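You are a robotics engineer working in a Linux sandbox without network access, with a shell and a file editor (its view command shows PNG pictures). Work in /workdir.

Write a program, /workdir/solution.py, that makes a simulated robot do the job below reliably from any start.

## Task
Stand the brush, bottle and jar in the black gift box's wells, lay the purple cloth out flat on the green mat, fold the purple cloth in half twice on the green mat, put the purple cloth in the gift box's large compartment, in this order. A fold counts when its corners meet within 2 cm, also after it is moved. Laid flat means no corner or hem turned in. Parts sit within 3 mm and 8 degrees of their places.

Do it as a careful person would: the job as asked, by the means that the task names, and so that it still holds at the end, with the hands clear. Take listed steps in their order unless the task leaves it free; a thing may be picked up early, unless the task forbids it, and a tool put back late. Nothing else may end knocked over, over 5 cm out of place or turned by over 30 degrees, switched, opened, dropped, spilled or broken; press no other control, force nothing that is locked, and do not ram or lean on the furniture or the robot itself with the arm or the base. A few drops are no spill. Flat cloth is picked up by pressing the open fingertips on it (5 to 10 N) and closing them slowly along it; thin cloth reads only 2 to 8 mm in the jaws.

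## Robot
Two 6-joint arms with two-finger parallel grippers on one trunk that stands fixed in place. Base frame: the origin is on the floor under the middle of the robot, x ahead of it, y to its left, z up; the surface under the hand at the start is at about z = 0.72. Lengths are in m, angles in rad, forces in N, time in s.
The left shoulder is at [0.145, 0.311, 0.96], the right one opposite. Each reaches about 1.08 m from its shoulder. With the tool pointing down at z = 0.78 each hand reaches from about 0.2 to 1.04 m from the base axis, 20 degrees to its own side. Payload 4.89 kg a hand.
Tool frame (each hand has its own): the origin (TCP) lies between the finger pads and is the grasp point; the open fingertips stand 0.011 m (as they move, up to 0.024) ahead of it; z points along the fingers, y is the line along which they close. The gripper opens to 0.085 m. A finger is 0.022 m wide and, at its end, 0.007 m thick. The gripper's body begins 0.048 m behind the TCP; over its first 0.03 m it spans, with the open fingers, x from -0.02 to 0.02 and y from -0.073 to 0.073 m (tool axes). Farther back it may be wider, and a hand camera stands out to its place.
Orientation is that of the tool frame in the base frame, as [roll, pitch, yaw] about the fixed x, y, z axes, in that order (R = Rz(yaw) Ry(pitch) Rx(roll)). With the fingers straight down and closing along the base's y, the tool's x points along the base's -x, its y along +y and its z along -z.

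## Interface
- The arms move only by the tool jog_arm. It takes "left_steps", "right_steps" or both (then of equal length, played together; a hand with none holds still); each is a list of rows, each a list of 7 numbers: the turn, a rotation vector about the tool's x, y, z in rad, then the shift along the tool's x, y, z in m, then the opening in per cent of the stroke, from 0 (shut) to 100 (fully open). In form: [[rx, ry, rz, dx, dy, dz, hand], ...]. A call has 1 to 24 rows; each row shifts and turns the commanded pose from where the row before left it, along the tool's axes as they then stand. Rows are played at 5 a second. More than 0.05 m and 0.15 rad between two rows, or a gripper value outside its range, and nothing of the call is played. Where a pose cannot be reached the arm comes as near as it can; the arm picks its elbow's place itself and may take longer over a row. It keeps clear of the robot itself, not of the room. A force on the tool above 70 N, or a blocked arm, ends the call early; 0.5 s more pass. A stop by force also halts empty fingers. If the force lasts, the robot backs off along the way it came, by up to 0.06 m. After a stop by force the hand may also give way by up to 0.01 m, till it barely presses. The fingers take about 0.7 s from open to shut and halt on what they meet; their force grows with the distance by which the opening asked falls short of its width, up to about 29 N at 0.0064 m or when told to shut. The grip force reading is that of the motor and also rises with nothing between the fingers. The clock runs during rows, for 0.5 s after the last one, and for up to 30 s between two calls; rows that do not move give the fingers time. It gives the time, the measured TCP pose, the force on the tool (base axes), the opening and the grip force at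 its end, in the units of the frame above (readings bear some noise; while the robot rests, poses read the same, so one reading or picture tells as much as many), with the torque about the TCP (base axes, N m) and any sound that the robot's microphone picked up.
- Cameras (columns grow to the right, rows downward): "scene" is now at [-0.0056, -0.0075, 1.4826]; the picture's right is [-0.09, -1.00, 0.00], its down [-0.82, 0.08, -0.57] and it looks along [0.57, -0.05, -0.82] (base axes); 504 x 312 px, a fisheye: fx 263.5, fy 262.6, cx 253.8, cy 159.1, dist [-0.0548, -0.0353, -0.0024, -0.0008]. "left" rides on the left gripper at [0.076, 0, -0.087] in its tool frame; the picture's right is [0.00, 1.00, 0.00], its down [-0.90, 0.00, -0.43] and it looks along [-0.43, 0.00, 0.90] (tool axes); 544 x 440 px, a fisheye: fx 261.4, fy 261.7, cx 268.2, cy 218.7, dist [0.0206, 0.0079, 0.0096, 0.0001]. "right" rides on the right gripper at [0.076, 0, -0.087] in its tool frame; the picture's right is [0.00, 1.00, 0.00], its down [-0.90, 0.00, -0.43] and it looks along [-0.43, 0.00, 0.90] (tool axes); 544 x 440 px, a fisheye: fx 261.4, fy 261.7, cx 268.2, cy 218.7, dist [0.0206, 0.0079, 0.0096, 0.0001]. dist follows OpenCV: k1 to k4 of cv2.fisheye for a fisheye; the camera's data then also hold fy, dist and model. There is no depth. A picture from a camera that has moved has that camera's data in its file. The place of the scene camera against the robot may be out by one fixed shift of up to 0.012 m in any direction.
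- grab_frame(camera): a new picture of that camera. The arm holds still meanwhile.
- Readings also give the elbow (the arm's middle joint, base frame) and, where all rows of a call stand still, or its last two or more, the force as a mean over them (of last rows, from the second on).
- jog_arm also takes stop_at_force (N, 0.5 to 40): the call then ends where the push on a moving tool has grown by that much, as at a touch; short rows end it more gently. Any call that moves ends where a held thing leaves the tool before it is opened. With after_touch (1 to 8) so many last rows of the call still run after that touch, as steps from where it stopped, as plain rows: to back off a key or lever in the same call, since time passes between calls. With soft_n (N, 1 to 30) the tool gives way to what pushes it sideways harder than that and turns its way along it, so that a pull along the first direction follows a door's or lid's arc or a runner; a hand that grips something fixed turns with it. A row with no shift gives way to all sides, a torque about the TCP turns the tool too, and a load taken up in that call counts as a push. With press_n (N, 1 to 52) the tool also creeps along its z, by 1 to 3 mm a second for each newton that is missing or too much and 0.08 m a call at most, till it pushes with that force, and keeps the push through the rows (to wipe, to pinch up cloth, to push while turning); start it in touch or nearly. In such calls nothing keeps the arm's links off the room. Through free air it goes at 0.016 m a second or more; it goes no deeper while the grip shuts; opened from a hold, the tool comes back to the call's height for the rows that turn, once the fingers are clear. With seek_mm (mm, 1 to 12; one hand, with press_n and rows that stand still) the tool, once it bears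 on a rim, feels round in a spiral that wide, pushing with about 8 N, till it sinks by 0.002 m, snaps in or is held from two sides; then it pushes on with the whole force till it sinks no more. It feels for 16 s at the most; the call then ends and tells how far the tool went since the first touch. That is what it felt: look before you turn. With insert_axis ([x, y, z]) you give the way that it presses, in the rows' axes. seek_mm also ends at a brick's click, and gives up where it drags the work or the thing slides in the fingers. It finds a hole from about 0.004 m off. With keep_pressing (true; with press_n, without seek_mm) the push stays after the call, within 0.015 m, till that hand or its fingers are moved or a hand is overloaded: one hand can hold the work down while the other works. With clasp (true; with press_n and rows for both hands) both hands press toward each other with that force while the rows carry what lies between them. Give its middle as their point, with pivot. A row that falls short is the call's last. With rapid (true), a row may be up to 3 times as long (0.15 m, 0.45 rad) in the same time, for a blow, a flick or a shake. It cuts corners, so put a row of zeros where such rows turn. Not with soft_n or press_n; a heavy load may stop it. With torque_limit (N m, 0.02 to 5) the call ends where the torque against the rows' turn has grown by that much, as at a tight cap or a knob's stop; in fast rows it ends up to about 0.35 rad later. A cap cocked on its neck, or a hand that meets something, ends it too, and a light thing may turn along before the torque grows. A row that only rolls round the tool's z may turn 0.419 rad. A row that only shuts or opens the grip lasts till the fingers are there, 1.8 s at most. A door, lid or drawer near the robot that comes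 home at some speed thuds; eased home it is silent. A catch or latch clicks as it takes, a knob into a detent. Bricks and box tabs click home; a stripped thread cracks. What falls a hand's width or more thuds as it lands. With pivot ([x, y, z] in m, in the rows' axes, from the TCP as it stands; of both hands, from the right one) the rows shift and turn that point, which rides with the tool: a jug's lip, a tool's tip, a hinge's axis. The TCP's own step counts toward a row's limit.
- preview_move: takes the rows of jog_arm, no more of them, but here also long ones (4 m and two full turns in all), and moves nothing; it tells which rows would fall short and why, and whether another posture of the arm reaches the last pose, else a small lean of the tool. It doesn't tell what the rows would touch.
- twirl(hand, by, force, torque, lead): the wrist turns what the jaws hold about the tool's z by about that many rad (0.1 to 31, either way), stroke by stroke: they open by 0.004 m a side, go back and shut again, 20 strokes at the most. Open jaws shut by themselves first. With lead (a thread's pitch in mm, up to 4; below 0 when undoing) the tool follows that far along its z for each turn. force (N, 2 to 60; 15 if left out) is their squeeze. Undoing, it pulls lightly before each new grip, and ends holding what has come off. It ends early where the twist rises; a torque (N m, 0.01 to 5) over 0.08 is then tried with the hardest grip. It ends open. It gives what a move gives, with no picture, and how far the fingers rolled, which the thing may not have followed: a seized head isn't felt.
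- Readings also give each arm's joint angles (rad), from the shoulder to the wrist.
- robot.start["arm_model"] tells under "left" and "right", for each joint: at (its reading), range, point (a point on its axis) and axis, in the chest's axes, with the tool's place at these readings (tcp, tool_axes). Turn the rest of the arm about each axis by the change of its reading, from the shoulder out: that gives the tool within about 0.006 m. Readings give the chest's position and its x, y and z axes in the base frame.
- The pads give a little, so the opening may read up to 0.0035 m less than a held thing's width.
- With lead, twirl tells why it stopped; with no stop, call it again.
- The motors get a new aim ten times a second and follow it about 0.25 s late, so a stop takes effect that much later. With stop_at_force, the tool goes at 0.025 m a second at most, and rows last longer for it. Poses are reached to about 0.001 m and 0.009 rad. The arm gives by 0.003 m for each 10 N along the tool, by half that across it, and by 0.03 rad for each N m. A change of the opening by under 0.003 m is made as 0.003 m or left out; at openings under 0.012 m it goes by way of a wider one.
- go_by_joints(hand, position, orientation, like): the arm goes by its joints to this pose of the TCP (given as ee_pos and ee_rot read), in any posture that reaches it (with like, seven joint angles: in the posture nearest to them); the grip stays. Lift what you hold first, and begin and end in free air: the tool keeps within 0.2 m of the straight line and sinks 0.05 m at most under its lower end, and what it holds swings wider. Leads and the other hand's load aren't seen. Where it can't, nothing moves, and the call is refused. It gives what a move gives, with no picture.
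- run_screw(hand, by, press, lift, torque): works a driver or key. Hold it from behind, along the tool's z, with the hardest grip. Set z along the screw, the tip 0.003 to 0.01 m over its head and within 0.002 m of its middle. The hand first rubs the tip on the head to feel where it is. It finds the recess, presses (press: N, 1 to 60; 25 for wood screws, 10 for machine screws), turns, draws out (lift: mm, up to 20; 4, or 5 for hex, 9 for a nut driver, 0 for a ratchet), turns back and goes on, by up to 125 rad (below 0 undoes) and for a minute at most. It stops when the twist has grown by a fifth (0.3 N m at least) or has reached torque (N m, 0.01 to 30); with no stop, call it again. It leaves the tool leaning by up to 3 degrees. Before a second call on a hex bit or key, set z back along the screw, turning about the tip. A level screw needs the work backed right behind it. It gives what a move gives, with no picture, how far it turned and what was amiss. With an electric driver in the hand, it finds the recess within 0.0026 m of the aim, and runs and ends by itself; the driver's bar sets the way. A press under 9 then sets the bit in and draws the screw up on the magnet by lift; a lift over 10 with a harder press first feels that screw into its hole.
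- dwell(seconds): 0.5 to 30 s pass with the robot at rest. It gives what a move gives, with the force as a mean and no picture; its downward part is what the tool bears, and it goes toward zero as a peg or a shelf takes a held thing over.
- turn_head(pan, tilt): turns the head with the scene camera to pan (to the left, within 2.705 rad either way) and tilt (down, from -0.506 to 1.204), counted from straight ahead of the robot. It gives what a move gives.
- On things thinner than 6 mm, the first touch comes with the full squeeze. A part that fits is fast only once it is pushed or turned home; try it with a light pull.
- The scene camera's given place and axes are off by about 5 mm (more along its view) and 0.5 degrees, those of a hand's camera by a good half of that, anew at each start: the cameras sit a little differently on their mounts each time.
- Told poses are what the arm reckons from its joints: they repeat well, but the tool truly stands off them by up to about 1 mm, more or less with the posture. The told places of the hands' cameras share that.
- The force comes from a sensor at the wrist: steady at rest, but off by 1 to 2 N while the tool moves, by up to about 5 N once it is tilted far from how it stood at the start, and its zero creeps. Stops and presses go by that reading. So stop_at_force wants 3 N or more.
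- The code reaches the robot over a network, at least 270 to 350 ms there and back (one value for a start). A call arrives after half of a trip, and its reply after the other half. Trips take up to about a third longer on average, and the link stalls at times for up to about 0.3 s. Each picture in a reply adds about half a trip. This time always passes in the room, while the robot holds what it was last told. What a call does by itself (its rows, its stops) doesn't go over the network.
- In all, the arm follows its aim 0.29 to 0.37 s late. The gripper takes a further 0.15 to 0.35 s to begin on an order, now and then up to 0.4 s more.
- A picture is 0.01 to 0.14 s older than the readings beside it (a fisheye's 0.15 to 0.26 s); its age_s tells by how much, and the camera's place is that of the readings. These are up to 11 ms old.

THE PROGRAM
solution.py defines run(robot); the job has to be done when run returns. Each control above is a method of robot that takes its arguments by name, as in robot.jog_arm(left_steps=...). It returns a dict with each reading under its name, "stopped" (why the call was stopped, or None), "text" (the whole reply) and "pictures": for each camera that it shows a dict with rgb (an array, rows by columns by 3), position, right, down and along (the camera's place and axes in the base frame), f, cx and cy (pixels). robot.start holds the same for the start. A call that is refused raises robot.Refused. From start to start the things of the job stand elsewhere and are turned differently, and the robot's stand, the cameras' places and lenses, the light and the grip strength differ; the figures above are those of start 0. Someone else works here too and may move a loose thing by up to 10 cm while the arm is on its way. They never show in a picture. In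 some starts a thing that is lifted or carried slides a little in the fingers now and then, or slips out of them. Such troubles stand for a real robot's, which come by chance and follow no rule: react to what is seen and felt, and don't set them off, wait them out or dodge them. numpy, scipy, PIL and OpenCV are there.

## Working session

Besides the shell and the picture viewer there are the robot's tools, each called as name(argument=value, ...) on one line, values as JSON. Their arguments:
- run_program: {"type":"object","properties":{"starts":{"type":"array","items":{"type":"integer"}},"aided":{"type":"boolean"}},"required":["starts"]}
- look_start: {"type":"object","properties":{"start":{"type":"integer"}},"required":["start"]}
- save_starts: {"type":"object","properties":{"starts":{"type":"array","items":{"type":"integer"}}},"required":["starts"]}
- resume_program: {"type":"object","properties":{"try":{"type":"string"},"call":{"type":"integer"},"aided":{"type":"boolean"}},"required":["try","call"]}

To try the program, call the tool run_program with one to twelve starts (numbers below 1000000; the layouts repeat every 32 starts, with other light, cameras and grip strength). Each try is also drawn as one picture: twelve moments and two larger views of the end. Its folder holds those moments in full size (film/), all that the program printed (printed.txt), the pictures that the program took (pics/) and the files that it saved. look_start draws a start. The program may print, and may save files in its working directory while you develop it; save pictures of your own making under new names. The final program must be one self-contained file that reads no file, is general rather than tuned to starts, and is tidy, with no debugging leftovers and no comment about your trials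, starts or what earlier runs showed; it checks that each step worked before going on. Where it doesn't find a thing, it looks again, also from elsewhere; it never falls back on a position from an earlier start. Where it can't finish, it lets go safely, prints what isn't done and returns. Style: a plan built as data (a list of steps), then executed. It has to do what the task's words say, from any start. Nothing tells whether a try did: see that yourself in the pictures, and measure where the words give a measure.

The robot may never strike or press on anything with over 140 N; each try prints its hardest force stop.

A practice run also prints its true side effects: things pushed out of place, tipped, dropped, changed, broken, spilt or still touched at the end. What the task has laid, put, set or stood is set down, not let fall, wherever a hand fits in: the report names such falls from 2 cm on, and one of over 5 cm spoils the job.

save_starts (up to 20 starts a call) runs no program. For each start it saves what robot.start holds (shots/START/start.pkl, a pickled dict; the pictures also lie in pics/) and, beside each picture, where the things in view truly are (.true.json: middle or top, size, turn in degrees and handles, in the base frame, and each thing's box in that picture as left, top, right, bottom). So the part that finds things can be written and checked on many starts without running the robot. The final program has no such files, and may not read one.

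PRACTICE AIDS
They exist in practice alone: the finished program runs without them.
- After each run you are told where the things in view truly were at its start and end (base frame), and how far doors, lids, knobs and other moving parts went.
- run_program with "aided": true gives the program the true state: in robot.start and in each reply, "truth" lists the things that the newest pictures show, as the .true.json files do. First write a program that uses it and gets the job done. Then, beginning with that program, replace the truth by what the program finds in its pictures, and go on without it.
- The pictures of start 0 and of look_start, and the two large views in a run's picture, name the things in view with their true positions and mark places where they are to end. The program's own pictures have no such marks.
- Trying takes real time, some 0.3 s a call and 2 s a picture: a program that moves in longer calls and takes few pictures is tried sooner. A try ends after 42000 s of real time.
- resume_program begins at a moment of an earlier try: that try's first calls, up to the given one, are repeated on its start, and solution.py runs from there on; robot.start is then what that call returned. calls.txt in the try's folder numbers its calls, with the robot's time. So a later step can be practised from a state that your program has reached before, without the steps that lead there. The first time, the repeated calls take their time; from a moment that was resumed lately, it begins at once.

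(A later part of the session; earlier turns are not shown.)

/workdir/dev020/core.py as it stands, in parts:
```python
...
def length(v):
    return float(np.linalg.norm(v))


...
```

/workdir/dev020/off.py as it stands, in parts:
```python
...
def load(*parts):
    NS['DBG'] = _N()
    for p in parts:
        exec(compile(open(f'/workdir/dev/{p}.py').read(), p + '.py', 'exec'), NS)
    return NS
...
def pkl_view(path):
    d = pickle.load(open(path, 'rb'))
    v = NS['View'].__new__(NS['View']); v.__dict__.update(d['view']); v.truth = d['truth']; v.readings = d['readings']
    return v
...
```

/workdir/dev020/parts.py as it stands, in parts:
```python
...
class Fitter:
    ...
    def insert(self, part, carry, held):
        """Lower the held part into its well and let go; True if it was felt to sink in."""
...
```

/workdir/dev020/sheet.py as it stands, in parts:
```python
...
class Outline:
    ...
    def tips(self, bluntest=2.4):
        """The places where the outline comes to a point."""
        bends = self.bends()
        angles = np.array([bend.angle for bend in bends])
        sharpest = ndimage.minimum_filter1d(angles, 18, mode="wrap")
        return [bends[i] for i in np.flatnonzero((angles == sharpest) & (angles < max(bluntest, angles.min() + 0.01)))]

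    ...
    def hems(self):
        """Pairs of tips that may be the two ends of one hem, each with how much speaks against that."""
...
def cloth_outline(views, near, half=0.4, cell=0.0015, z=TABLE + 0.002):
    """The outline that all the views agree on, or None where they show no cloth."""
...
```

View /workdir/v/a.png

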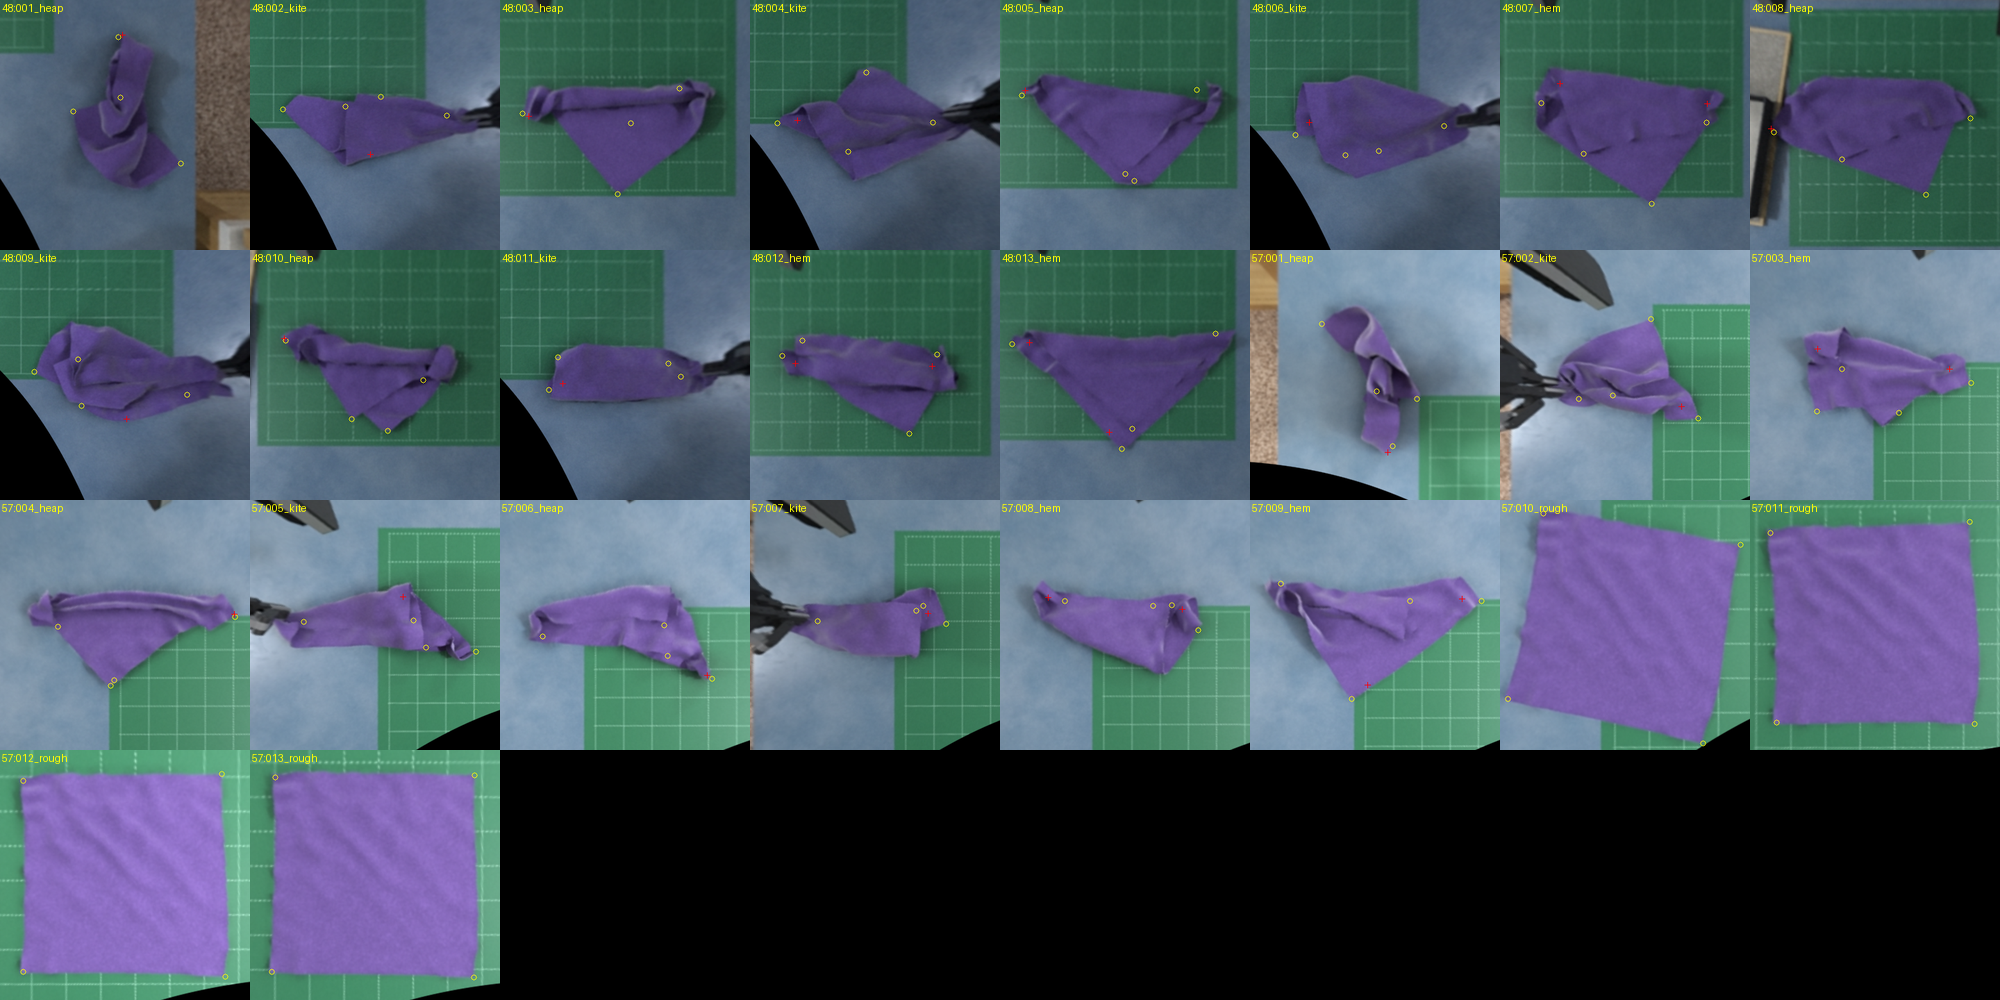

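```bash
cd /workdir; cat > t/hm.py <<'E'
import sys,re; sys.path.insert(0,'/workdir/dev')
from off import *
N=load('core','things','sheet'); globals().update({k:N[k] for k in ('cloth_outline','leftward','length','unit')})
np.set_printoptions(precision=3,suppress=True)
for a in sys.argv[1:]:
    r,s,n=a.split(':'); v=pkl_view(f'/workdir/runs/{r}_start{s}/d/v{int(n):03d}.pkl'); c=np.array(v.truth['purple cloth']['own_corners'])
    o=cloth_outline([v],c.mean(0)[:2]); print(a,round(o.share,2))
    for t in o.tips(2.5): print('  tip',t.place-o.centre,round(t.angle,2),t.inward, 'true',np.linalg.norm(c[:,:2]-t.place,axis=1).round(3))
    for d,e in sorted(o.hems(),key=lambda x:x[0])[:4]: print('  hem',round(d,2),e[0].place-o.centre,e[1].place-o.centre,round(length(e[0].place-e[1].place),3))
E
python t/hm.py 020:48:68 020:48:71 020:48:79; cat t/trans.py; python t/trans.py 018 019 020 | tail -40
```

```text
020:48:68 0.42
  tip [ 0.058 -0.151] 1.62 [-0.211  0.978] true [0.055 0.151 0.333 0.243]
  tip [0.061 0.162] 1.98 [-0.814 -0.581] true [0.258 0.183 0.045 0.237]
  tip [0.014 0.167] 1.7 [ 0.813 -0.582] true [0.268 0.178 0.014 0.206]
  tip [-0.118  0.012] 1.78 [ 0.994 -0.112] true [0.211 0.123 0.217 0.005]
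  hem 2.2 [-0.118  0.012] [ 0.058 -0.151] 0.24
  hem 2.8 [0.061 0.162] [-0.118  0.012] 0.234
020:48:71 0.43
  tip [ 0.066 -0.159] 0.83 [-1.    -0.029] true [0.34  0.217 0.032 0.219]
  tip [0.086 0.138] 2.32 [-0.955 -0.297] true [0.054 0.241 0.266 0.221]
  tip [0.061 0.175] 1.07 [-0.047 -0.999] true [0.011 0.249 0.302 0.229]
  tip [-0.101 -0.043] 2.5 [0.921 0.39 ] true [0.271 0.026 0.182 0.044]
  hem 2.04 [0.061 0.175] [-0.101 -0.043] 0.272
  hem 2.58 [ 0.066 -0.159] [0.086 0.138] 0.297
  hem 4.02 [0.086 0.138] [-0.101 -0.043] 0.26
020:48:79 0.33
  tip [ 0.048 -0.127] 1.89 [-0.939  0.343] true [0.071 0.179 0.284 0.209]
  tip [0.085 0.111] 2.35 [-0.994  0.107] true [0.218 0.228 0.053 0.179]
  tip [0.065 0.159] 1.49 [-0.178 -0.984] true [0.255 0.245 0.006 0.186]
  tip [0.028 0.136] 2.29 [ 0.819 -0.574] true [0.224 0.203 0.038 0.144]
  tip [-0.073  0.041] 1.92 [ 0.927 -0.374] true [0.141 0.07  0.175 0.006]
  tip [-0.096 -0.02 ] 2.22 [ 0.998 -0.065] true [0.108 0.004 0.236 0.063]
  hem 1.85 [ 0.048 -0.127] [0.065 0.159] 0.286
  hem 2.18 [0.065 0.159] [-0.096 -0.02 ] 0.241
  hem 3.35 [ 0.048 -0.127] [0.085 0.111] 0.24
  hem 3.46 [ 0.048 -0.127] [0.028 0.136] 0.263
import glob,re,sys,numpy as np,ast
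rows=[]
for r in sys.argv[1:]:
  for d in sorted(glob.glob(f'runs/{r}_*'),key=lambda r:int(re.findall(r'start(\d+)',r)[0])):
    ev=[]
    for l in open(d+'/log.txt'):
        k=l.split()
        if len(k)<3: continue
        if k[1] in('heap','kite','hem','rough','flat') and 'open' in k:
            c=np.array(ast.literal_eval(l[l.index('[['):])); dg=min(np.linalg.norm(c[0]-c[2]),np.linalg.norm(c[1]-c[3]))
            ev.append('%s%d/%d'%(dict(heap='P',kite='K',hem='H',rough='R',flat='F')[k[1]],100*float(k[k.index('open')+1]),dg) if k[1] in('hem','heap') else '%s%d'%(k[1][0].upper(),100*float(k[k.index('open')+1])))
        elif k[1]=='span': ev.append('s%d'%(1000*float(k[3])))
        elif k[1]=='TROUBLE': ev.append('!'+('slip' if 'slip' in l else 'miss' if 'miss' in l else 'x'))
        if k[1]=='FLAT': break
    print(r,d.split('start')[1],' '.join(ev))
018 0 !x !x !x !x P18/71 K39 s255 H62/280 s230 !slip H92/373 s215 R96 R93 R94 R95 R93 H93/396 s228 !slip K39 s265 H65/231 s231 H96/383 s226 R93 R95 R93 R96 R95 H95/398 s217 R95
018 3 P20/95 K38 s308 H62/98 s222 H100/408 s222 R98 R96 R93 R97 P28/60 K41 s352 H43/10 s193 H43/3 s214 H47/3 !x !x H47/3 !x !x H47/3 !x !x
018 4 P21/92 K30 s226 H50/225 s209 R94 R97 R98 P24/17 K19 !x P20/36 K24 !x P25/13 K45 s261 P41/30 K34 s339 H52/83 s205 H52/91 s210 H51/74 s237 P51/81 K43 s337
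018 6 P20/76 K46 s331 H45/23 s198 H47/17 s212 P48/4 K34 s316 H49/67 s219 H55/70 s192 H76/278 s223 R96 H93/388 s231 R93 H93/364 s217 H96/357 s209 H92/360 s208 H94/353 s207 !slip H91/355 s200 H90/341 s192 H92/340 s200 R92 H92/320 s207 R93 H93/323 s219
018 9 !miss P18/64 K27 s219 H31/64 s197 H65/270 s172 H79/331 s219 R96 R94 !slip R94 H69/324 s219 R93 !slip R99 P26/22 K19 !x P21/16 K40 s291 H59/163 s221 R97 !slip
018 10 P19/76 K31 s211 P36/145 K32 s258 H50/88 s216 H92/375 s205 R95 R97 R96 R92 R93 H93/394 s220 R95 R99
018 16 P30/86 K35 s340 H44/35 s218 P51/34 K44 s264 H41/36 s207 H64/144 s210 R98 H98/393 !miss R93 H95/396 s232 H98/397 s209 R97 R94 H94/396 s216 R99 R94 R94 H97/399 s215 R98 R98
018 19 P28/83 K30 s294 H42/78 s195 H82/354 s196 H86/369 s209 H93/369 s224 R93 H93/345 s207 H96/392 s219 R96 !x !x R99 !x H96/400 !miss H93/378 s213 H99/403 s223 R98 R98 R100 !x
018 20 !slip !x P19/66 K41 s360 P34/109 K32 s213 P35/166 K28 s210 H75/331 s207 R95 R96 R98
018 23 P18/74 K37 s239 H49/152 s223 H94/389 s230 R94 R99 R100 !x H48/290 s216 H47/273 s207 H39/39 s222 H86/268 s222 H92/357 s217 H94/357 s219 H96/384 s225 R93 H93/356 s234 !slip H88/353 s217 R94 R98
018 25 !slip !slip P21/75 K32 s241 H56/243 s208 R95 !x R96 R92 !slip R96 H92/393 !miss H91/391 s223 H98/404 s211 R97 R99
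018 31 P19/62 K33 s203 P26/155 K37 s287 H49/93 !slip K35 s290 H60/203 s225 R93 R95 R98 !x !x !x !x !x !x
019 0 P18/71 K39 s271 H43/232 s229 H73/228 s216 R96 R96 R98 F98 !miss F96 !x !x !x !x !x
019 3 P20/95 K46 s289 H50/77 s216 R93 R95 R97 R97 R98 F98 !x !x !x
019 4 P21/92 K30 s204 H44/175 s221 H93/392 s215 R97 R100 R97 R97 F97 !x !x !x !x
019 6 P20/76 K41 s349 H48/44 s194 H54/36 s221 H56/49 s207 H56/41 s229 P54/43 K47 s369 H52/43 !slip K28 s176 P39/42 K39 s363
019 9 P18/64 K28 s149 P45/168 K36 s237 H54/186 s194 H85/355 s231 H85/338 !miss H81/334 s202 R94 R97 R98 F98
019 10 P19/76 K30 s190 !x P30/62 K39 s327 H48/46 s216 H51/46 s196 H52/47 s193 P49/42 K31 s315 P32/71 K27 s298
019 16 P30/86 K26 s299 H46/35 s208 H80/322 s180 H84/339 !slip P36/99 K48 s224 H34/116 s246 P28/45 K56 s298
019 19 P28/83 K34 s331 H49/48 s214 P49/40 K38 s314 P36/63 K39 s311 P37/42 K27 !x P28/99 K30 s285 P28/145 K41 s266
019 20 P19/66 K42 s302 H72/225 s211 R96 R99 R99 R100 F100 !x !x
019 23 P18/74 K31 s271 H44/43 s244 P44/54 K38 s228 H69/284 s220 R98 H98/405 s218 R100 R99 R100 F100 !x !x !x !x !x
019 25 P21/75 K39 s286 H33/10 s274 P33/26 K42 s316 H44/19 s187 H49/17 s219 H48/25 s202 H50/26 s216 P49/29 K38 s328 !slip
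019 31 P19/62 K35 s228 H38/109 s303 H45/131 s218 R99 R99 F99
020 33 P24/107 K37 s207 P37/44 K35 s201 P36/56 K41 s259 H84/348 s213 H94/377 s220 R95 R100 R99 F99
020 34 !slip !x !x !x !x !x !x
020 35 P20/95 K47 s203 H82/236 s218 H93/369 s232 R97 R99 R100 R99 R100 F100
020 36 P21/92 K30 s209 P26/66 K34 s262 H39/110 s217 R95 R99 F99
020 39 P18/37 K41 s264 H65/190 s222 R96 R100 F100
020 42 P19/76 K26 s224 H44/108 s216 R96 R98 R98 F98
020 45 P19/72 K38 s218 H62/237 s220 H90/356 s224 R94 R97 R100 R99 F99
020 48 P30/86 K30 s290 P42/127 K39 s291 P44/31 K41 s280 H54/148 s253 P53/159 K39 s279 P33/66 K26 s242 H35/249 s357 H50/39 s204
020 50 P20/69 K37 s218 P36/60 K41 s239 H78/258 s227 R95 R97 F97 !slip
020 51 !slip !miss !x !miss !x !x !miss !x
020 57 P21/74 K30 s223 H34/144 s308 P37/14 K30 s204 P34/54 K25 s205 H32/32 s302 H48/201 s214 R95 R94 R96 R96 F96
020 63 P19/61 K39 s160 H77/329 s236 H93/368 s220 R98 R100 R98 R100 F100
```

```bash
cd /workdir && ls dev && cat dev/mk.sh && wc -l dev/*.py && cat dev/pinch.py dev/fold.py
```

```text
aid.py
arms.py
base.py
cloth.py
core.py
dbg.py
e1.py
e10.py
e11.py
e12.py
e13.py
e14.py
e15.py
e2.py
e3.py
e4.py
e5.py
e6.py
e7.py
e8.py
e9.py
fold.py
grid.py
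mk.sh
mont.py
off.py
old13_cloth.py
old13_fold.py
old13_pinch.py
old16
old_cloth.py
old_core.py
old_pinch.py
old_sheet.py
parts.py
pinch.py
plan.py
room.py
sheet.py
sol_013.py
things.py
#!/bin/sh
cd /workdir && cat dev/core.py dev/dbg.py dev/things.py dev/sheet.py dev/arms.py dev/room.py dev/parts.py dev/pinch.py dev/cloth.py dev/fold.py dev/plan.py dev/$1.py > solution.py && python -m pyflakes solution.py 2>/dev/null | head; python -c "import ast;ast.parse(open('/workdir/solution.py').read())"
    12 dev/aid.py
   238 dev/arms.py
   141 dev/base.py
   263 dev/cloth.py
   200 dev/core.py
   101 dev/dbg.py
    30 dev/e1.py
    34 dev/e10.py
    43 dev/e11.py
    47 dev/e12.py
    16 dev/e13.py
    47 dev/e14.py
    61 dev/e15.py
    23 dev/e2.py
    51 dev/e3.py
   123 dev/e4.py
   118 dev/e5.py
   275 dev/e6.py
    37 dev/e7.py
    16 dev/e8.py
    23 dev/e9.py
   187 dev/fold.py
    19 dev/grid.py
    16 dev/mont.py
    33 dev/off.py
   207 dev/old13_cloth.py
    99 dev/old13_fold.py
   180 dev/old13_pinch.py
   308 dev/old_cloth.py
   257 dev/old_core.py
   154 dev/old_pinch.py
    78 dev/old_sheet.py
   248 dev/parts.py
   254 dev/pinch.py
    56 dev/plan.py
   218 dev/room.py
   123 dev/sheet.py
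  1743 dev/sol_013.py
   251 dev/things.py
  6330 total

# ---------------------------------------------------------------- hands on the cloth

# The fingers are set down round `place`, `opening` apart along `inward`, and meet `shift` further that way.
# They may be turned off that line by up to `swing`.
Pinch = namedtuple("Pinch", "place inward opening shift swing", defaults=[0.0, 0.0])


def pinch_at(edge, inward, margin, opening, swing=0.7):
    """A pinch whose outer finger starts `margin` inside the cloth's edge, while the inner one stands still."""
    return Pinch(edge + (margin + opening / 2) * inward, inward, opening, opening / 2, swing)


def trailing(hang, run):
    """A path of (way still to go, height) that sweeps the hem of hanging cloth along for `run`, and lays it out."""
    return [(hang + run + 0.02, hang + 0.03), (hang + run, hang - 0.008),
            (0.9 * hang + 0.25 * run, 0.9 * hang - 0.008), (0.45 * hang, 0.42 * hang)]


class Pincher:
    """Looks at the cloth, pinches it up, carries it and lets it go."""

    def __init__(self, room):
        self.room, self.arms = room, room.arms
        self.seen_at = None

    def holds(self, hand):
        return self.arms.grip[hand] == 0 and self.arms.opening(hand) > 0.0012

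    def holding(self):
        return [hand for hand in HANDS if self.holds(hand)]

    def fingertips(self, hand):
        return self.arms.frame(hand)(UP * fingertip(self.arms.opening(hand)))

    def watch(self, hand, xy, height=0.33, turns=(0.0,), z=TABLE + 0.002):
        """The cloth's outline as one hand's camera shows it from above xy, or None."""
        room, arms, views = self.room, self.arms, []
        for turn in sorted(turns, reverse=bool(arms.pose(hand)[3] > arms.azimuth(hand, xy))):
            yaw = arms.azimuth(hand, xy) + turn
            over = pose(xy + heading(yaw) * (0.066 - 0.12 * height), TABLE + height, yaw)
            room.bring({hand: over}, STROKE, staying=self.holding())
            views.append(arms.look(hand))
        return cloth_outline(views, xy, z=z)

    def find(self, height=0.33, **how):
        """The whole outline of the cloth, which lies free; looked for ever further afield."""
        room, xy = self.room, self.seen_at
        elsewhere = [room.spot(room.middle + out, along) for along in (-0.3, 0.05, 0.4) for out in (0.1, -0.12)]
        if xy is None:
            outline = cloth_outline(room.head_views(), room.mat, 0.8, 0.004)
            xy = elsewhere.pop(0) if outline is None else outline.centre
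        for _ in range(10):
            outline = self.watch(room.handiest(xy), xy, height, **how)
            if outline is not None and not outline.cut_off:
                self.seen_at = outline.centre
                return outline
            if outline is not None:
                xy, height = outline.centre, min(height + 0.05, 0.45)
            elif elsewhere:
                xy, height = elsewhere.pop(0), 0.38
        self.seen_at = None
        raise Trouble("the purple cloth is not in sight")

    def tips_at(self, xy, height, yaw, lean, opening):
        """The pose with the fingertips over xy, the lowest of them `height` above the table."""
        axes = frame_of(pose(xy, 0, yaw, lean)).axes
        rise = np.abs(axes[2, :2]) @ (0.011, opening / 2 + 0.007)
        place = at_height(xy, TABLE + height + rise) - axes[:, 2] * fingertip(opening)
        return pose(place, place[2], yaw, lean)

    def lean_for(self, hand, xy, height, opening=0.0, least=(0.0, 0.0), line=None):
        """How the hand must lean, from `least` on, to have its fingertips there: along `line` if a little will do, else outward."""
        outward, steps = unit(xy - self.arms.shoulder[hand][:2]), np.arange(0, 0.9 + 2 * min(height, 0.15), 0.02)[:, None]
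        leans = least + steps * outward
        if line is not None:
            leans = np.vstack([least + steps[:30] * line * np.sign(line @ outward), leans])
        return next((lean for lean in leans if self.arms.stretch(hand, self.tips_at(xy, height, 0.0, lean, opening)) <= 0), leans[-1])

    def reaching(self, hand, xy, height, yaw, lean=(0.0, 0.0), opening=0.0, line=None):
        """The same as a pose, and higher where the gripper would meet something."""
        obstacles = self.room.obstacles()
        for extra in np.arange(0, 0.1, 0.004):
            q = self.tips_at(xy, height + extra, yaw, self.lean_for(hand, xy, height + extra, opening, lean, line), opening)
            if self.arms.clear_of(hand, q, opening, obstacles) > -0.003:
                break
        return q

    def awkward(self, poses):
        """How ill it suits the arms to have the hands at these poses."""
        arms, obstacles = self.arms, self.room.obstacles()
        reached = {hand: arms.within_reach(hand, q) for hand, q in poses.items()}
        cost = 20 * max(0.045 - arms.apart(reached), 0) if len(poses) > 1 else 0.0
        for hand, q in reached.items():
            cost += 2 * length(q[4:]) ** 2 + 40 * length(q[:2] - poses[hand][:2]) + 5 * max(arms.twist(hand, poses[hand]) - 2.6, 0) \
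                + 8 * max(arms.cramp(hand, q) + 0.02, 0) + 8 * max(0.3 - q[0], 0) + 80 * max(0.01 - arms.clear_of(hand, q, 0.04, obstacles), 0)
        return cost

    def pinch_poses(self, hand, pinch, turn, least):
        """The ways to set both fingertips down for a pinch that is to be turned later, each with its cost."""
        arms, obstacles, xy = self.arms, self.room.obstacles(), pinch.place
        swings = [swing for swing in (0.0, -0.2, 0.2, -0.4, 0.4, -0.7, 0.7) if abs(swing) <= pinch.swing]
        for swing, side in itertools.product(swings, (-1, 1)):
            yaw = arms.unwound(hand, pose(xy, TABLE, bearing(pinch.inward) + swing + side * np.pi / 2))[3]
            way = heading(yaw) * np.sign(heading(yaw) @ (xy - arms.shoulder[hand][:2]))
            way *= -1 if arms.cramp(hand, pose(xy, TABLE + 0.02)) > 0 else 1
            for lean in way * (way @ least + np.arange(0, 0.9, 0.04)[:, None]):
                q = self.tips_at(xy, self.room.floor(xy), yaw, lean, pinch.opening)
                if arms.stretch(hand, shifted(q, z=0.015)) <= -0.004 and arms.cramp(hand, q) <= 0:
                    free = arms.clear_of(hand, q, pinch.opening, obstacles)
                    twist = max(arms.twist(hand, q), arms.twist(hand, shifted(q, yaw=turn)))
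                    if free > 0.004 and twist < arms.ROLL - 0.1:
                        yield 2 * abs(swing) + length(lean) + 0.15 * twist + 50 * max(0.01 - free, 0), q
                    break

    def gap_after(self, pinches, poses):
        """The room between the arms once these pinches are made, and lifted a little."""
        arms, holders = self.arms, {hand: self.arms.pose(hand) for hand in self.holding()}
        if len({**holders, **poses}) < 2:
            return np.inf
        return min(arms.apart({**holders, **{hand: arms.within_reach(hand, shifted(q, pinches[hand].shift * pinches[hand].inward, z))
                                             for hand, q in poses.items()}}) for z in (0.0, 0.12))

    def best_poses(self, pinches, turn=0.0):
        """How awkward the pinches are at the least, and the poses for them; None if they cannot be made.

        Hands that come close lean their wrists apart.
        """
        middle, best = np.mean([pinch.place for pinch in pinches.values()], 0), (np.inf, None)
        for lean in (0.0, 0.15, 0.3)[:2 * len(pinches) - 1]:
            choices = itertools.product(*(self.pinch_poses(hand, pinch, turn, lean * unit(middle - pinch.place)) for hand, pinch in pinches.items()))
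            for cost, poses in sorted(((sum(costs), dict(zip(pinches, poses))) for costs, poses in (zip(*each) for each in choices)),
                                      key=lambda each: each[0])[:40]:
                if cost < best[0]:
                    gap = self.gap_after(pinches, poses)
                    cost += 20 * max(0.03 - gap, 0)
                    if gap > -0.005 and cost < best[0]:
                        best = (cost, poses)
            if best[0] < 0.9 and self.gap_after(pinches, best[1]) > 0.03:
                break
        return best

    def easiest(self, pinches):
        """The pinches shared out among the hands in the least awkward way."""
        shares = [dict(zip(hands, pinches)) for hands in (HANDS, HANDS[::-1])]
        return min(shares, key=lambda share: self.best_poses(share)[0])

    def still_there(self, hand, outline, xy):
        """Whether the hand's camera shows the cloth round xy where the outline has it."""
        view, chart = self.arms.look(hand), Chart(xy, 0.07, 0.005, TABLE + 0.003)
        depth = outline.depth(chart.points[..., :2].reshape(-1, 2)).reshape(chart.size, -1)
        telling = view.shows(chart.points) & (np.abs(depth) > 0.007)
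        wrong = ((view.sample(purpleness(view), chart.points) > 0) != (depth > 0))[telling]
        wrong.sum() > 3 and DBG.log("     still there", wrong.sum(), telling.sum())  # dbg
        return wrong.sum() <= 0.05 * telling.sum() + 3

    def approach(self, poses, openings, outline=None):
        """Bring the fingertips to just above their places; given an outline, see that the cloth has not been moved."""
        self.room.bring({hand: shifted(q, z=0.07) for hand, q in poses.items()}, STROKE, staying=self.holding())
        if outline and not all(self.still_there(hand, outline, q[:2]) for hand, q in poses.items()):
            raise Trouble("the purple cloth has been moved")
        self.arms.move({hand: [shifted(q, z=0.035), shifted(q, z=0.016)] for hand, q in poses.items()}, openings, rest=2)
< truncated lines 275-332 >
...self.arms.move({hand: [leg[hand] for leg in legs] for hand in legs[0]}, **options)
        if not all(self.holds(hand) for hand in legs[0]):
            raise Slip("the purple cloth slipped from the fingers")

    def legs(self, ends, turns, lead, path, **how):
        """The poses along a path of (way still to go, height) to `ends`, with each hand's yaw and lean as in `turns`."""
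        return [{hand: self.reaching(hand, end - lead * back, height, turns[hand][0], turns[hand][1:], **how)
                 for hand, end in ends.items()} for back, height in path]

    def draw_out(self, legs):
        self.carry(legs[:1], rest=2)
        self.carry(legs[1:], step=0.025)

    def shake(self, hands):
        arms, swing = self.arms, 0.09 * self.room.out
        arms.play({hand: [(arms.within_reach(hand, shifted(arms.pose(hand), -swing * k)), 0.0) for k in (1, 0, 1, 0, 0)]
                   for hand in hands}, rapid=True)

    def let_go(self, hands, opening=0.045, ahead=(0.0, 0.0), rise=0.0):
        arms = self.arms
        arms.play({hand: [(arms.within_reach(hand, shifted(arms.pose(hand), np.multiply(ahead, share), rise * share)), opening)
                          for share in (0.0, 0.0, 0.25, 0.5, 0.75, 1.0)] for hand in hands})
        arms.move({hand: [shifted(arms.pose(hand), z=0.05)] for hand in hands})

    def unpinch(self, inwards, opening, shift, press=4):
        """Press the fingertips down and open them, the hand moving outward by `shift` of that, which smooths a ridge."""
        arms = self.arms
        self.touch_down(inwards, 3)
        gaps = np.concatenate([[0.0], np.linspace(0.012, opening, 7), [opening]])
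        rows = {hand: self.stroking(hand, inward, gaps, shift) for hand, inward in inwards.items()}
        arms.play({hand: [(rows[hand][0][0], arms.grip[hand])] * 2 + rows[hand][1:] for hand in rows}, press_n=press)
        DBG.log("     unpinch", [(hand, np.round(arms.readings[hand + "_force"], 1), round(self.fingertips(hand)[2] - TABLE, 4)) for hand in inwards])  # dbg
        with contextlib.suppress(Slip):
            arms.move({hand: [shifted(arms.pose(hand), z=0.015)] for hand in inwards})
        arms.move({hand: [shifted(arms.pose(hand), z=0.035)] for hand in inwards})

# ---------------------------------------------------------------- folding and stowing the cloth

class Spoilt(Trouble):
    """The cloth is out of shape, and has to be laid out afresh."""


class Folder:
    """Folds the flat cloth twice and puts it in the box.

    Lifted by a ridge on the line of the fold, the cloth hangs doubled, and is laid down so.
    """

    HANG = 0.128             # how far the cloth hangs below the fingers that hold its fold
    RUN = 0.03               # how far its hems are drawn along as it is laid down

    def __init__(self, hands):
        self.hands, self.room, self.arms = hands, hands.room, hands.arms
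        self.folds = []          # the sides of the cloth on which its folds lie
        self.outline = None

    def second_fold_cost(self, middle, line):
        """How awkward it is to pinch the cloth, folded once, at both ends of a line; allowing for it to lie a little further off."""
        pinches = [Pinch(middle + 0.012 * unit(middle) + side * 0.05 * line, leftward(line), 0.045) for side in (1, -1)]
        left, right = sorted(pinches, key=lambda pinch: -pinch.place @ leftward(unit(middle)))
        return np.clip(self.hands.best_poses(dict(left=left, right=right))[0] - 0.65, 0, 9)

    def stowing_cost(self, middle, spine):
        """How awkward it is to take the cloth, folded twice, by its spine."""
        ways = self.hands.pinch_poses(self.room.box_hand, Pinch(middle + 0.065 * spine, spine, 0.042), 0.0, np.zeros(2))
        return min((cost for cost, _ in ways), default=3.0)

    def warping(self, poses, lead):
        """How much the arms would have to tip a ridge that is held at these poses."""
        leans = [self.hands.lean_for(hand, q[:2], q[2] - TABLE - fingertip(0), 0.0, q[4:], lead) - q[4:] for hand, q in poses.items()]
        return sum(4 * abs(lean @ leftward(lead)) + max(lean @ lead, 0) for lean in leans)

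    def best_laying(self, poses, width, sequel):
        """The hands' poses once the held cloth is laid down, the way to lead it and where its middle is to lie.

        `sequel` tells how well a place suits the step that follows.
        """
        room, hands, options, best = self.room, self.hands, [], (np.inf,)
        between, obstacles = np.mean([q[:2] for q in poses.values()], 0), room.obstacles()
        for side, *offset in itertools.product((1, -1), np.linspace(-0.132, 0.132, 12), np.linspace(-0.14, 0.14, 11)):
            lead, spot = side * leftward(unit(poses["left"][:2] - between)), room.spot(*offset)
            inside = room.within_mat(spot + [a * SIDE / 4 * lead + b * width / 2 * leftward(lead) for a in (1, -1) for b in (1, -1)])
            free = free_from(obstacles, spot - lead * self.RUN / 2, lead, (SIDE / 4 + 0.02 + self.RUN / 2, width / 2))
            options.append((25 * max(0.03 - inside, 0) + 200 * max(0.012 - inside, 0) + 40 * max(0.03 - free, 0)
                            + 0.5 * length(spot - room.HANDY * room.out), lead, spot))
        for cost, lead, spot in sorted(options, key=lambda each: each[0]):
            ends = {hand: shifted(q, spot + lead * (self.HANG - SIDE / 4) - between) for hand, q in poses.items()}
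            starts = {hand: shifted(q, -lead * (self.HANG + self.RUN), self.HANG) for hand, q in ends.items()}
            for extra in (lambda: self.warping(ends, lead) + self.warping(starts, lead), lambda: hands.awkward(ends),
                          lambda: 0.5 * hands.awkward(starts), lambda: sequel(spot, lead)):
                cost += extra() if cost < best[0] - 0.05 else 0.05
            if cost < best[0] - 0.05:
                best = (cost, ends, lead, spot)
        DBG.log("     laying", round(best[0], 2), "lead", best[2], "at", best[3])  # dbg
        return best[1:]

    def hem_reaches(self, hand):
        """How far the cloth is seen to reach to either side of the ridge that the hands hold."""
        view, here = self.arms.look(hand), self.hands.fingertips(hand)[:2]
        inward, steps = unit(self.hands.fingertips(OTHER[hand])[:2] - here), np.arange(0.09, 0.175, 0.001)
        lines = here + np.arange(0, 0.045, 0.005)[:, None, None] * inward
        reaches = []
        for side in (1, -1):
            points = at_height(lines + side * steps[:, None] * leftward(inward), TABLE + 0.004)
            shown = view.shows(points)[:, 25:60].all(1)
            if shown.any():
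                reaches.append(steps[0] + 0.001 * np.median((view.sample(purpleness(view), points) > 0).sum(1)[shown]))
        return reaches

    def fold_pinches(self, outline, way, insets, opening):
        """Pinches near both ends of the line that halves the cloth along `way`."""
        first, second = outline.halving(way)
        line = unit(second - first)
        return self.hands.easiest([Pinch(place, leftward(line), opening) for place in (first + insets[0] * line, second - insets[1] * line)])

    def take_fold(self, outline, pinches, press, gather):
        hands = self.hands
        DBG.log("     take fold", pinches["left"].opening, press, gather, round(hands.best_poses(pinches)[0], 2))  # dbg
        hands.pinch(pinches, outline, press=press, gather=gather)
        reaches = np.array([reach for hand in HANDS for reach in self.hem_reaches(hand)])
        DBG.rel("pinched", self.arms, HANDS, pinches["left"].inward, True); DBG.log("     reaches", (reaches * 1000).round())  # dbg
        if reaches.min(initial=1) < self.HANG - 0.012 or reaches.max(initial=0) > self.HANG + 0.013:
            hands.unpinch({hand: pinch.inward for hand, pinch in pinches.items()}, 0.06, 0.0)
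            raise Trouble("the fingers did not catch the line of the fold")

    def lay_doubled(self, width, low, sequel):
        """Lift the cloth by the ridge that the hands hold, and lay it on the mat with that fold ahead."""
        arms, hands, hang, run = self.arms, self.hands, self.HANG, self.RUN
        poses = {hand: pose(hands.fingertips(hand), TABLE + 0.028, arms.pose(hand)[3], arms.pose(hand)[4:]) for hand in HANDS}
        ends, lead, hands.seen_at = self.best_laying(poses, width, sequel)
        path = [(hang + run + 0.02, hang + 0.03), (hang + run, hang - 0.006), (0.9 * hang + 0.55 * run, 0.9 * hang),
                (0.6 * hang + 0.25 * run, 0.6 * hang), (0.048, 0.028), (0.022, low + 0.002), (0.0, low)]
        turns = {hand: q[3:] for hand, q in poses.items()}
        lifted, legs = (hands.legs({hand: q[:2] for hand, q in places.items()}, turns, lead, way, line=lead)
                        for places, way in ((poses, [(0.0, hang + 0.03)]), (ends, path)))
        hands.carry(lifted + legs[:1], step=0.025, rest=3)
        DBG.rel("hanging", arms, HANDS, lead, True)  # dbg
        hands.carry(legs[1:], step=0.025)
        DBG.rel("carried", arms, HANDS, lead, True); DBG.log("       lean", [(arms.pose(hand)[4:] @ np.c_[lead, leftward(lead)]).round(2) for hand in HANDS], [hands.fingertips(hand).round(4) for hand in HANDS])  # dbg
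        self.folds.append(lead)

    def look_folded(self, z=TABLE):
        """The folded cloth's outline, and its size across its last fold and along it."""
        count = len(self.folds)
        self.outline = self.hands.find(0.32 - 0.06 * count, turns=(-1.2, 1.2), z=z + 0.0025 * count)
        DBG.state("folded%d" % count, self.room, self.outline, 0.23 - 0.05 * count); DBG.folded(count, self.folds[-1])  # dbg
        return [length(np.subtract(*self.outline.halving(way))) for way in (self.folds[-1], leftward(self.folds[-1]))]

    def fold_once(self, attempt):
        room, hands = self.room, self.hands
        self.folds, outline = [], hands.find()
        DBG.state("flat", room, outline, 0.18)  # dbg
        if outline.flaw() > 0.013 or room.within_mat(outline.points) < 0:
            raise Spoilt("the purple cloth no longer lies flat on the mat")
        options = [self.fold_pinches(outline, way, (0.02, 0.02), V["fold1"][0]) for way in (room.out, room.left)]
        self.take_fold(outline, options[hands.best_poses(options[0])[1] is None], *V["fold1"][1:])
        self.lay_doubled(SIDE, 0.004, self.second_fold_cost)
        hands.let_go(HANDS, 0.04, V["sweep"] * self.folds[0], 0.003)
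        across, along = self.look_folded()
        if not (0.138 < across < 0.158 and 0.275 < along < 0.308):
            raise Spoilt("the first fold is askew")

    def fold_again(self, attempt):
        hands = self.hands
        if len(self.folds) != 1:
            raise Spoilt("the second fold was broken off")
        if attempt:
            self.look_folded()
        self.take_fold(self.outline, self.fold_pinches(self.outline, self.folds[0], (0.026, 0.02), V["fold2"][0]), *V["fold2"][1:])
        self.lay_doubled(SIDE / 2, 0.006, self.stowing_cost)
        hands.let_go(HANDS, 0.022, 0.004 * self.folds[1]) if V["stow"] != "ridge" else hands.let_go(HANDS, 0.04, 0.045 * self.folds[1], 0.003)
        across, along = self.look_folded()
        DBG.closeup("fold2", hands, self.outline.middle - 0.05 * sum(self.folds), 0.07)  # dbg

    def best_stowing(self, hand, hang, aside):
        """Where in the compartment the fingers that hold the spine are to end, the hand's yaw and lean there, and the turn."""
        room, arms, hands = self.room, self.arms, self.hands
        home, start, obstacles, options = room.box(COMPARTMENT), arms.pose(hand), room.obstacles(), []
        for quarter in range(4):
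            lead = heading(bearing(room.box.axes[:, 0]) + quarter * np.pi / 2)
            turn = bearing(lead) - bearing(self.folds[1])
            finish = home[:2] + (hang - 0.069) * lead + aside * leftward(lead)
            yaw, lean = arms.unwound(hand, pose(finish, TABLE, start[3] + turn))[3], turned(UP * turn)[:2, :2] @ start[4:]
            last, first = (hands.reaching(hand, finish - back * lead, height, yaw, lean, line=lead) for back, height in ((0.0, 0.02), (0.18, 0.16)))
            cost = sum(length(q[4:]) + 2 * abs((q[4:] - lean) @ leftward(lead)) for q in (last, first)) + 0.2 * abs(yaw - start[3]) \
                + 2 * max(arms.twist(hand, last) - 2.5, 0) + 3 * (quarter == 2) + 100 * max(0.004 - clearance(shifted(last, 0.014 * lead), 0.02, obstacles), 0)
            options.append((cost, finish, np.append(yaw, lean), turn))
        DBG.log("     stowing", [round(float(each[0]), 2) for each in options])  # dbg
        return min(options, key=lambda each: each[0])[1:]

    def stow(self, attempt):
        room, arms, hands = self.room, self.arms, self.hands
        hand = min(HANDS, key=lambda hand: max(arms.stretch(hand, pose(xy, TABLE + 0.05)) for xy in (room.box.place, self.outline.middle)))
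        DBG.log("     stow hand", hand, "box hand", room.box_hand)  # dbg
        room.find_box(hand)
        if attempt:
            self.look_folded()
        hems, edge = self.outline.halving(self.folds[1])
        spine = self.folds[1] = unit(edge - hems)
        if V["stow"] == "ridge" or attempt:
            hands.pinch({hand: pinch_at(edge, -spine, 0.002, 0.044, 0.0)}, self.outline, press=10)
        else:
            hands.pinch({hand: Pinch(hems + (self.HANG + 0.012) * spine, -spine, 0.042, 0.018)}, self.outline, press=4, gather=STROKE * (V["stow"] == "pressed"))
        DBG.rel("pinched3", arms, [hand], spine, True)  # dbg
        here, start, home = hands.fingertips(hand)[:2], arms.pose(hand), room.box(COMPARTMENT)
        hang, floor = (here - hems) @ spine, home[2] - TABLE
        finish, holding, turn = self.best_stowing(hand, hang, (here - hems) @ leftward(spine))
        self.folds = [turned(UP * turn)[:2, :2] @ fold for fold in self.folds]
        lead, wall = self.folds[1], hang + 0.026
        path = [(wall + 0.03, hang + 0.11), (wall + 0.03, hang + 0.025), (wall - 0.015, hang), (wall - 0.05, 0.75 * hang),
                (0.048, 0.032), (0.018, 0.012), (0.0, 0.007)]
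        legs = hands.legs({hand: finish}, {hand: holding}, lead, [(back, floor + height) for back, height in path], line=lead)
        lifted = hands.legs({hand: here}, {hand: start[3:]}, spine, [(0.3 * hang, 0.7 * hang), (0.5 * hang, hang + 0.02), (0.5 * hang, hang + 0.12)])
        hands.carry(lifted + legs[:1], step=0.025, rest=2)
        DBG.rel("hanging3", arms, [hand], lead, True)  # dbg
        hands.draw_out(legs[1:])
        DBG.rel("carried3", arms, [hand], lead, True)  # dbg
        hands.seen_at = home[:2]
        hands.let_go([hand], 0.02, 0.014 * lead, 0.004)
        self.look_folded(home[2])
        DBG.log("off lead/left", ((self.outline.middle - home[:2]) @ np.c_[lead, leftward(lead)] * 1000).round()); DBG.closeup("stowed", hands, self.outline.middle - 0.04 * sum(self.folds), 0.125)  # dbg
        self.hand = hand  # dbg
```

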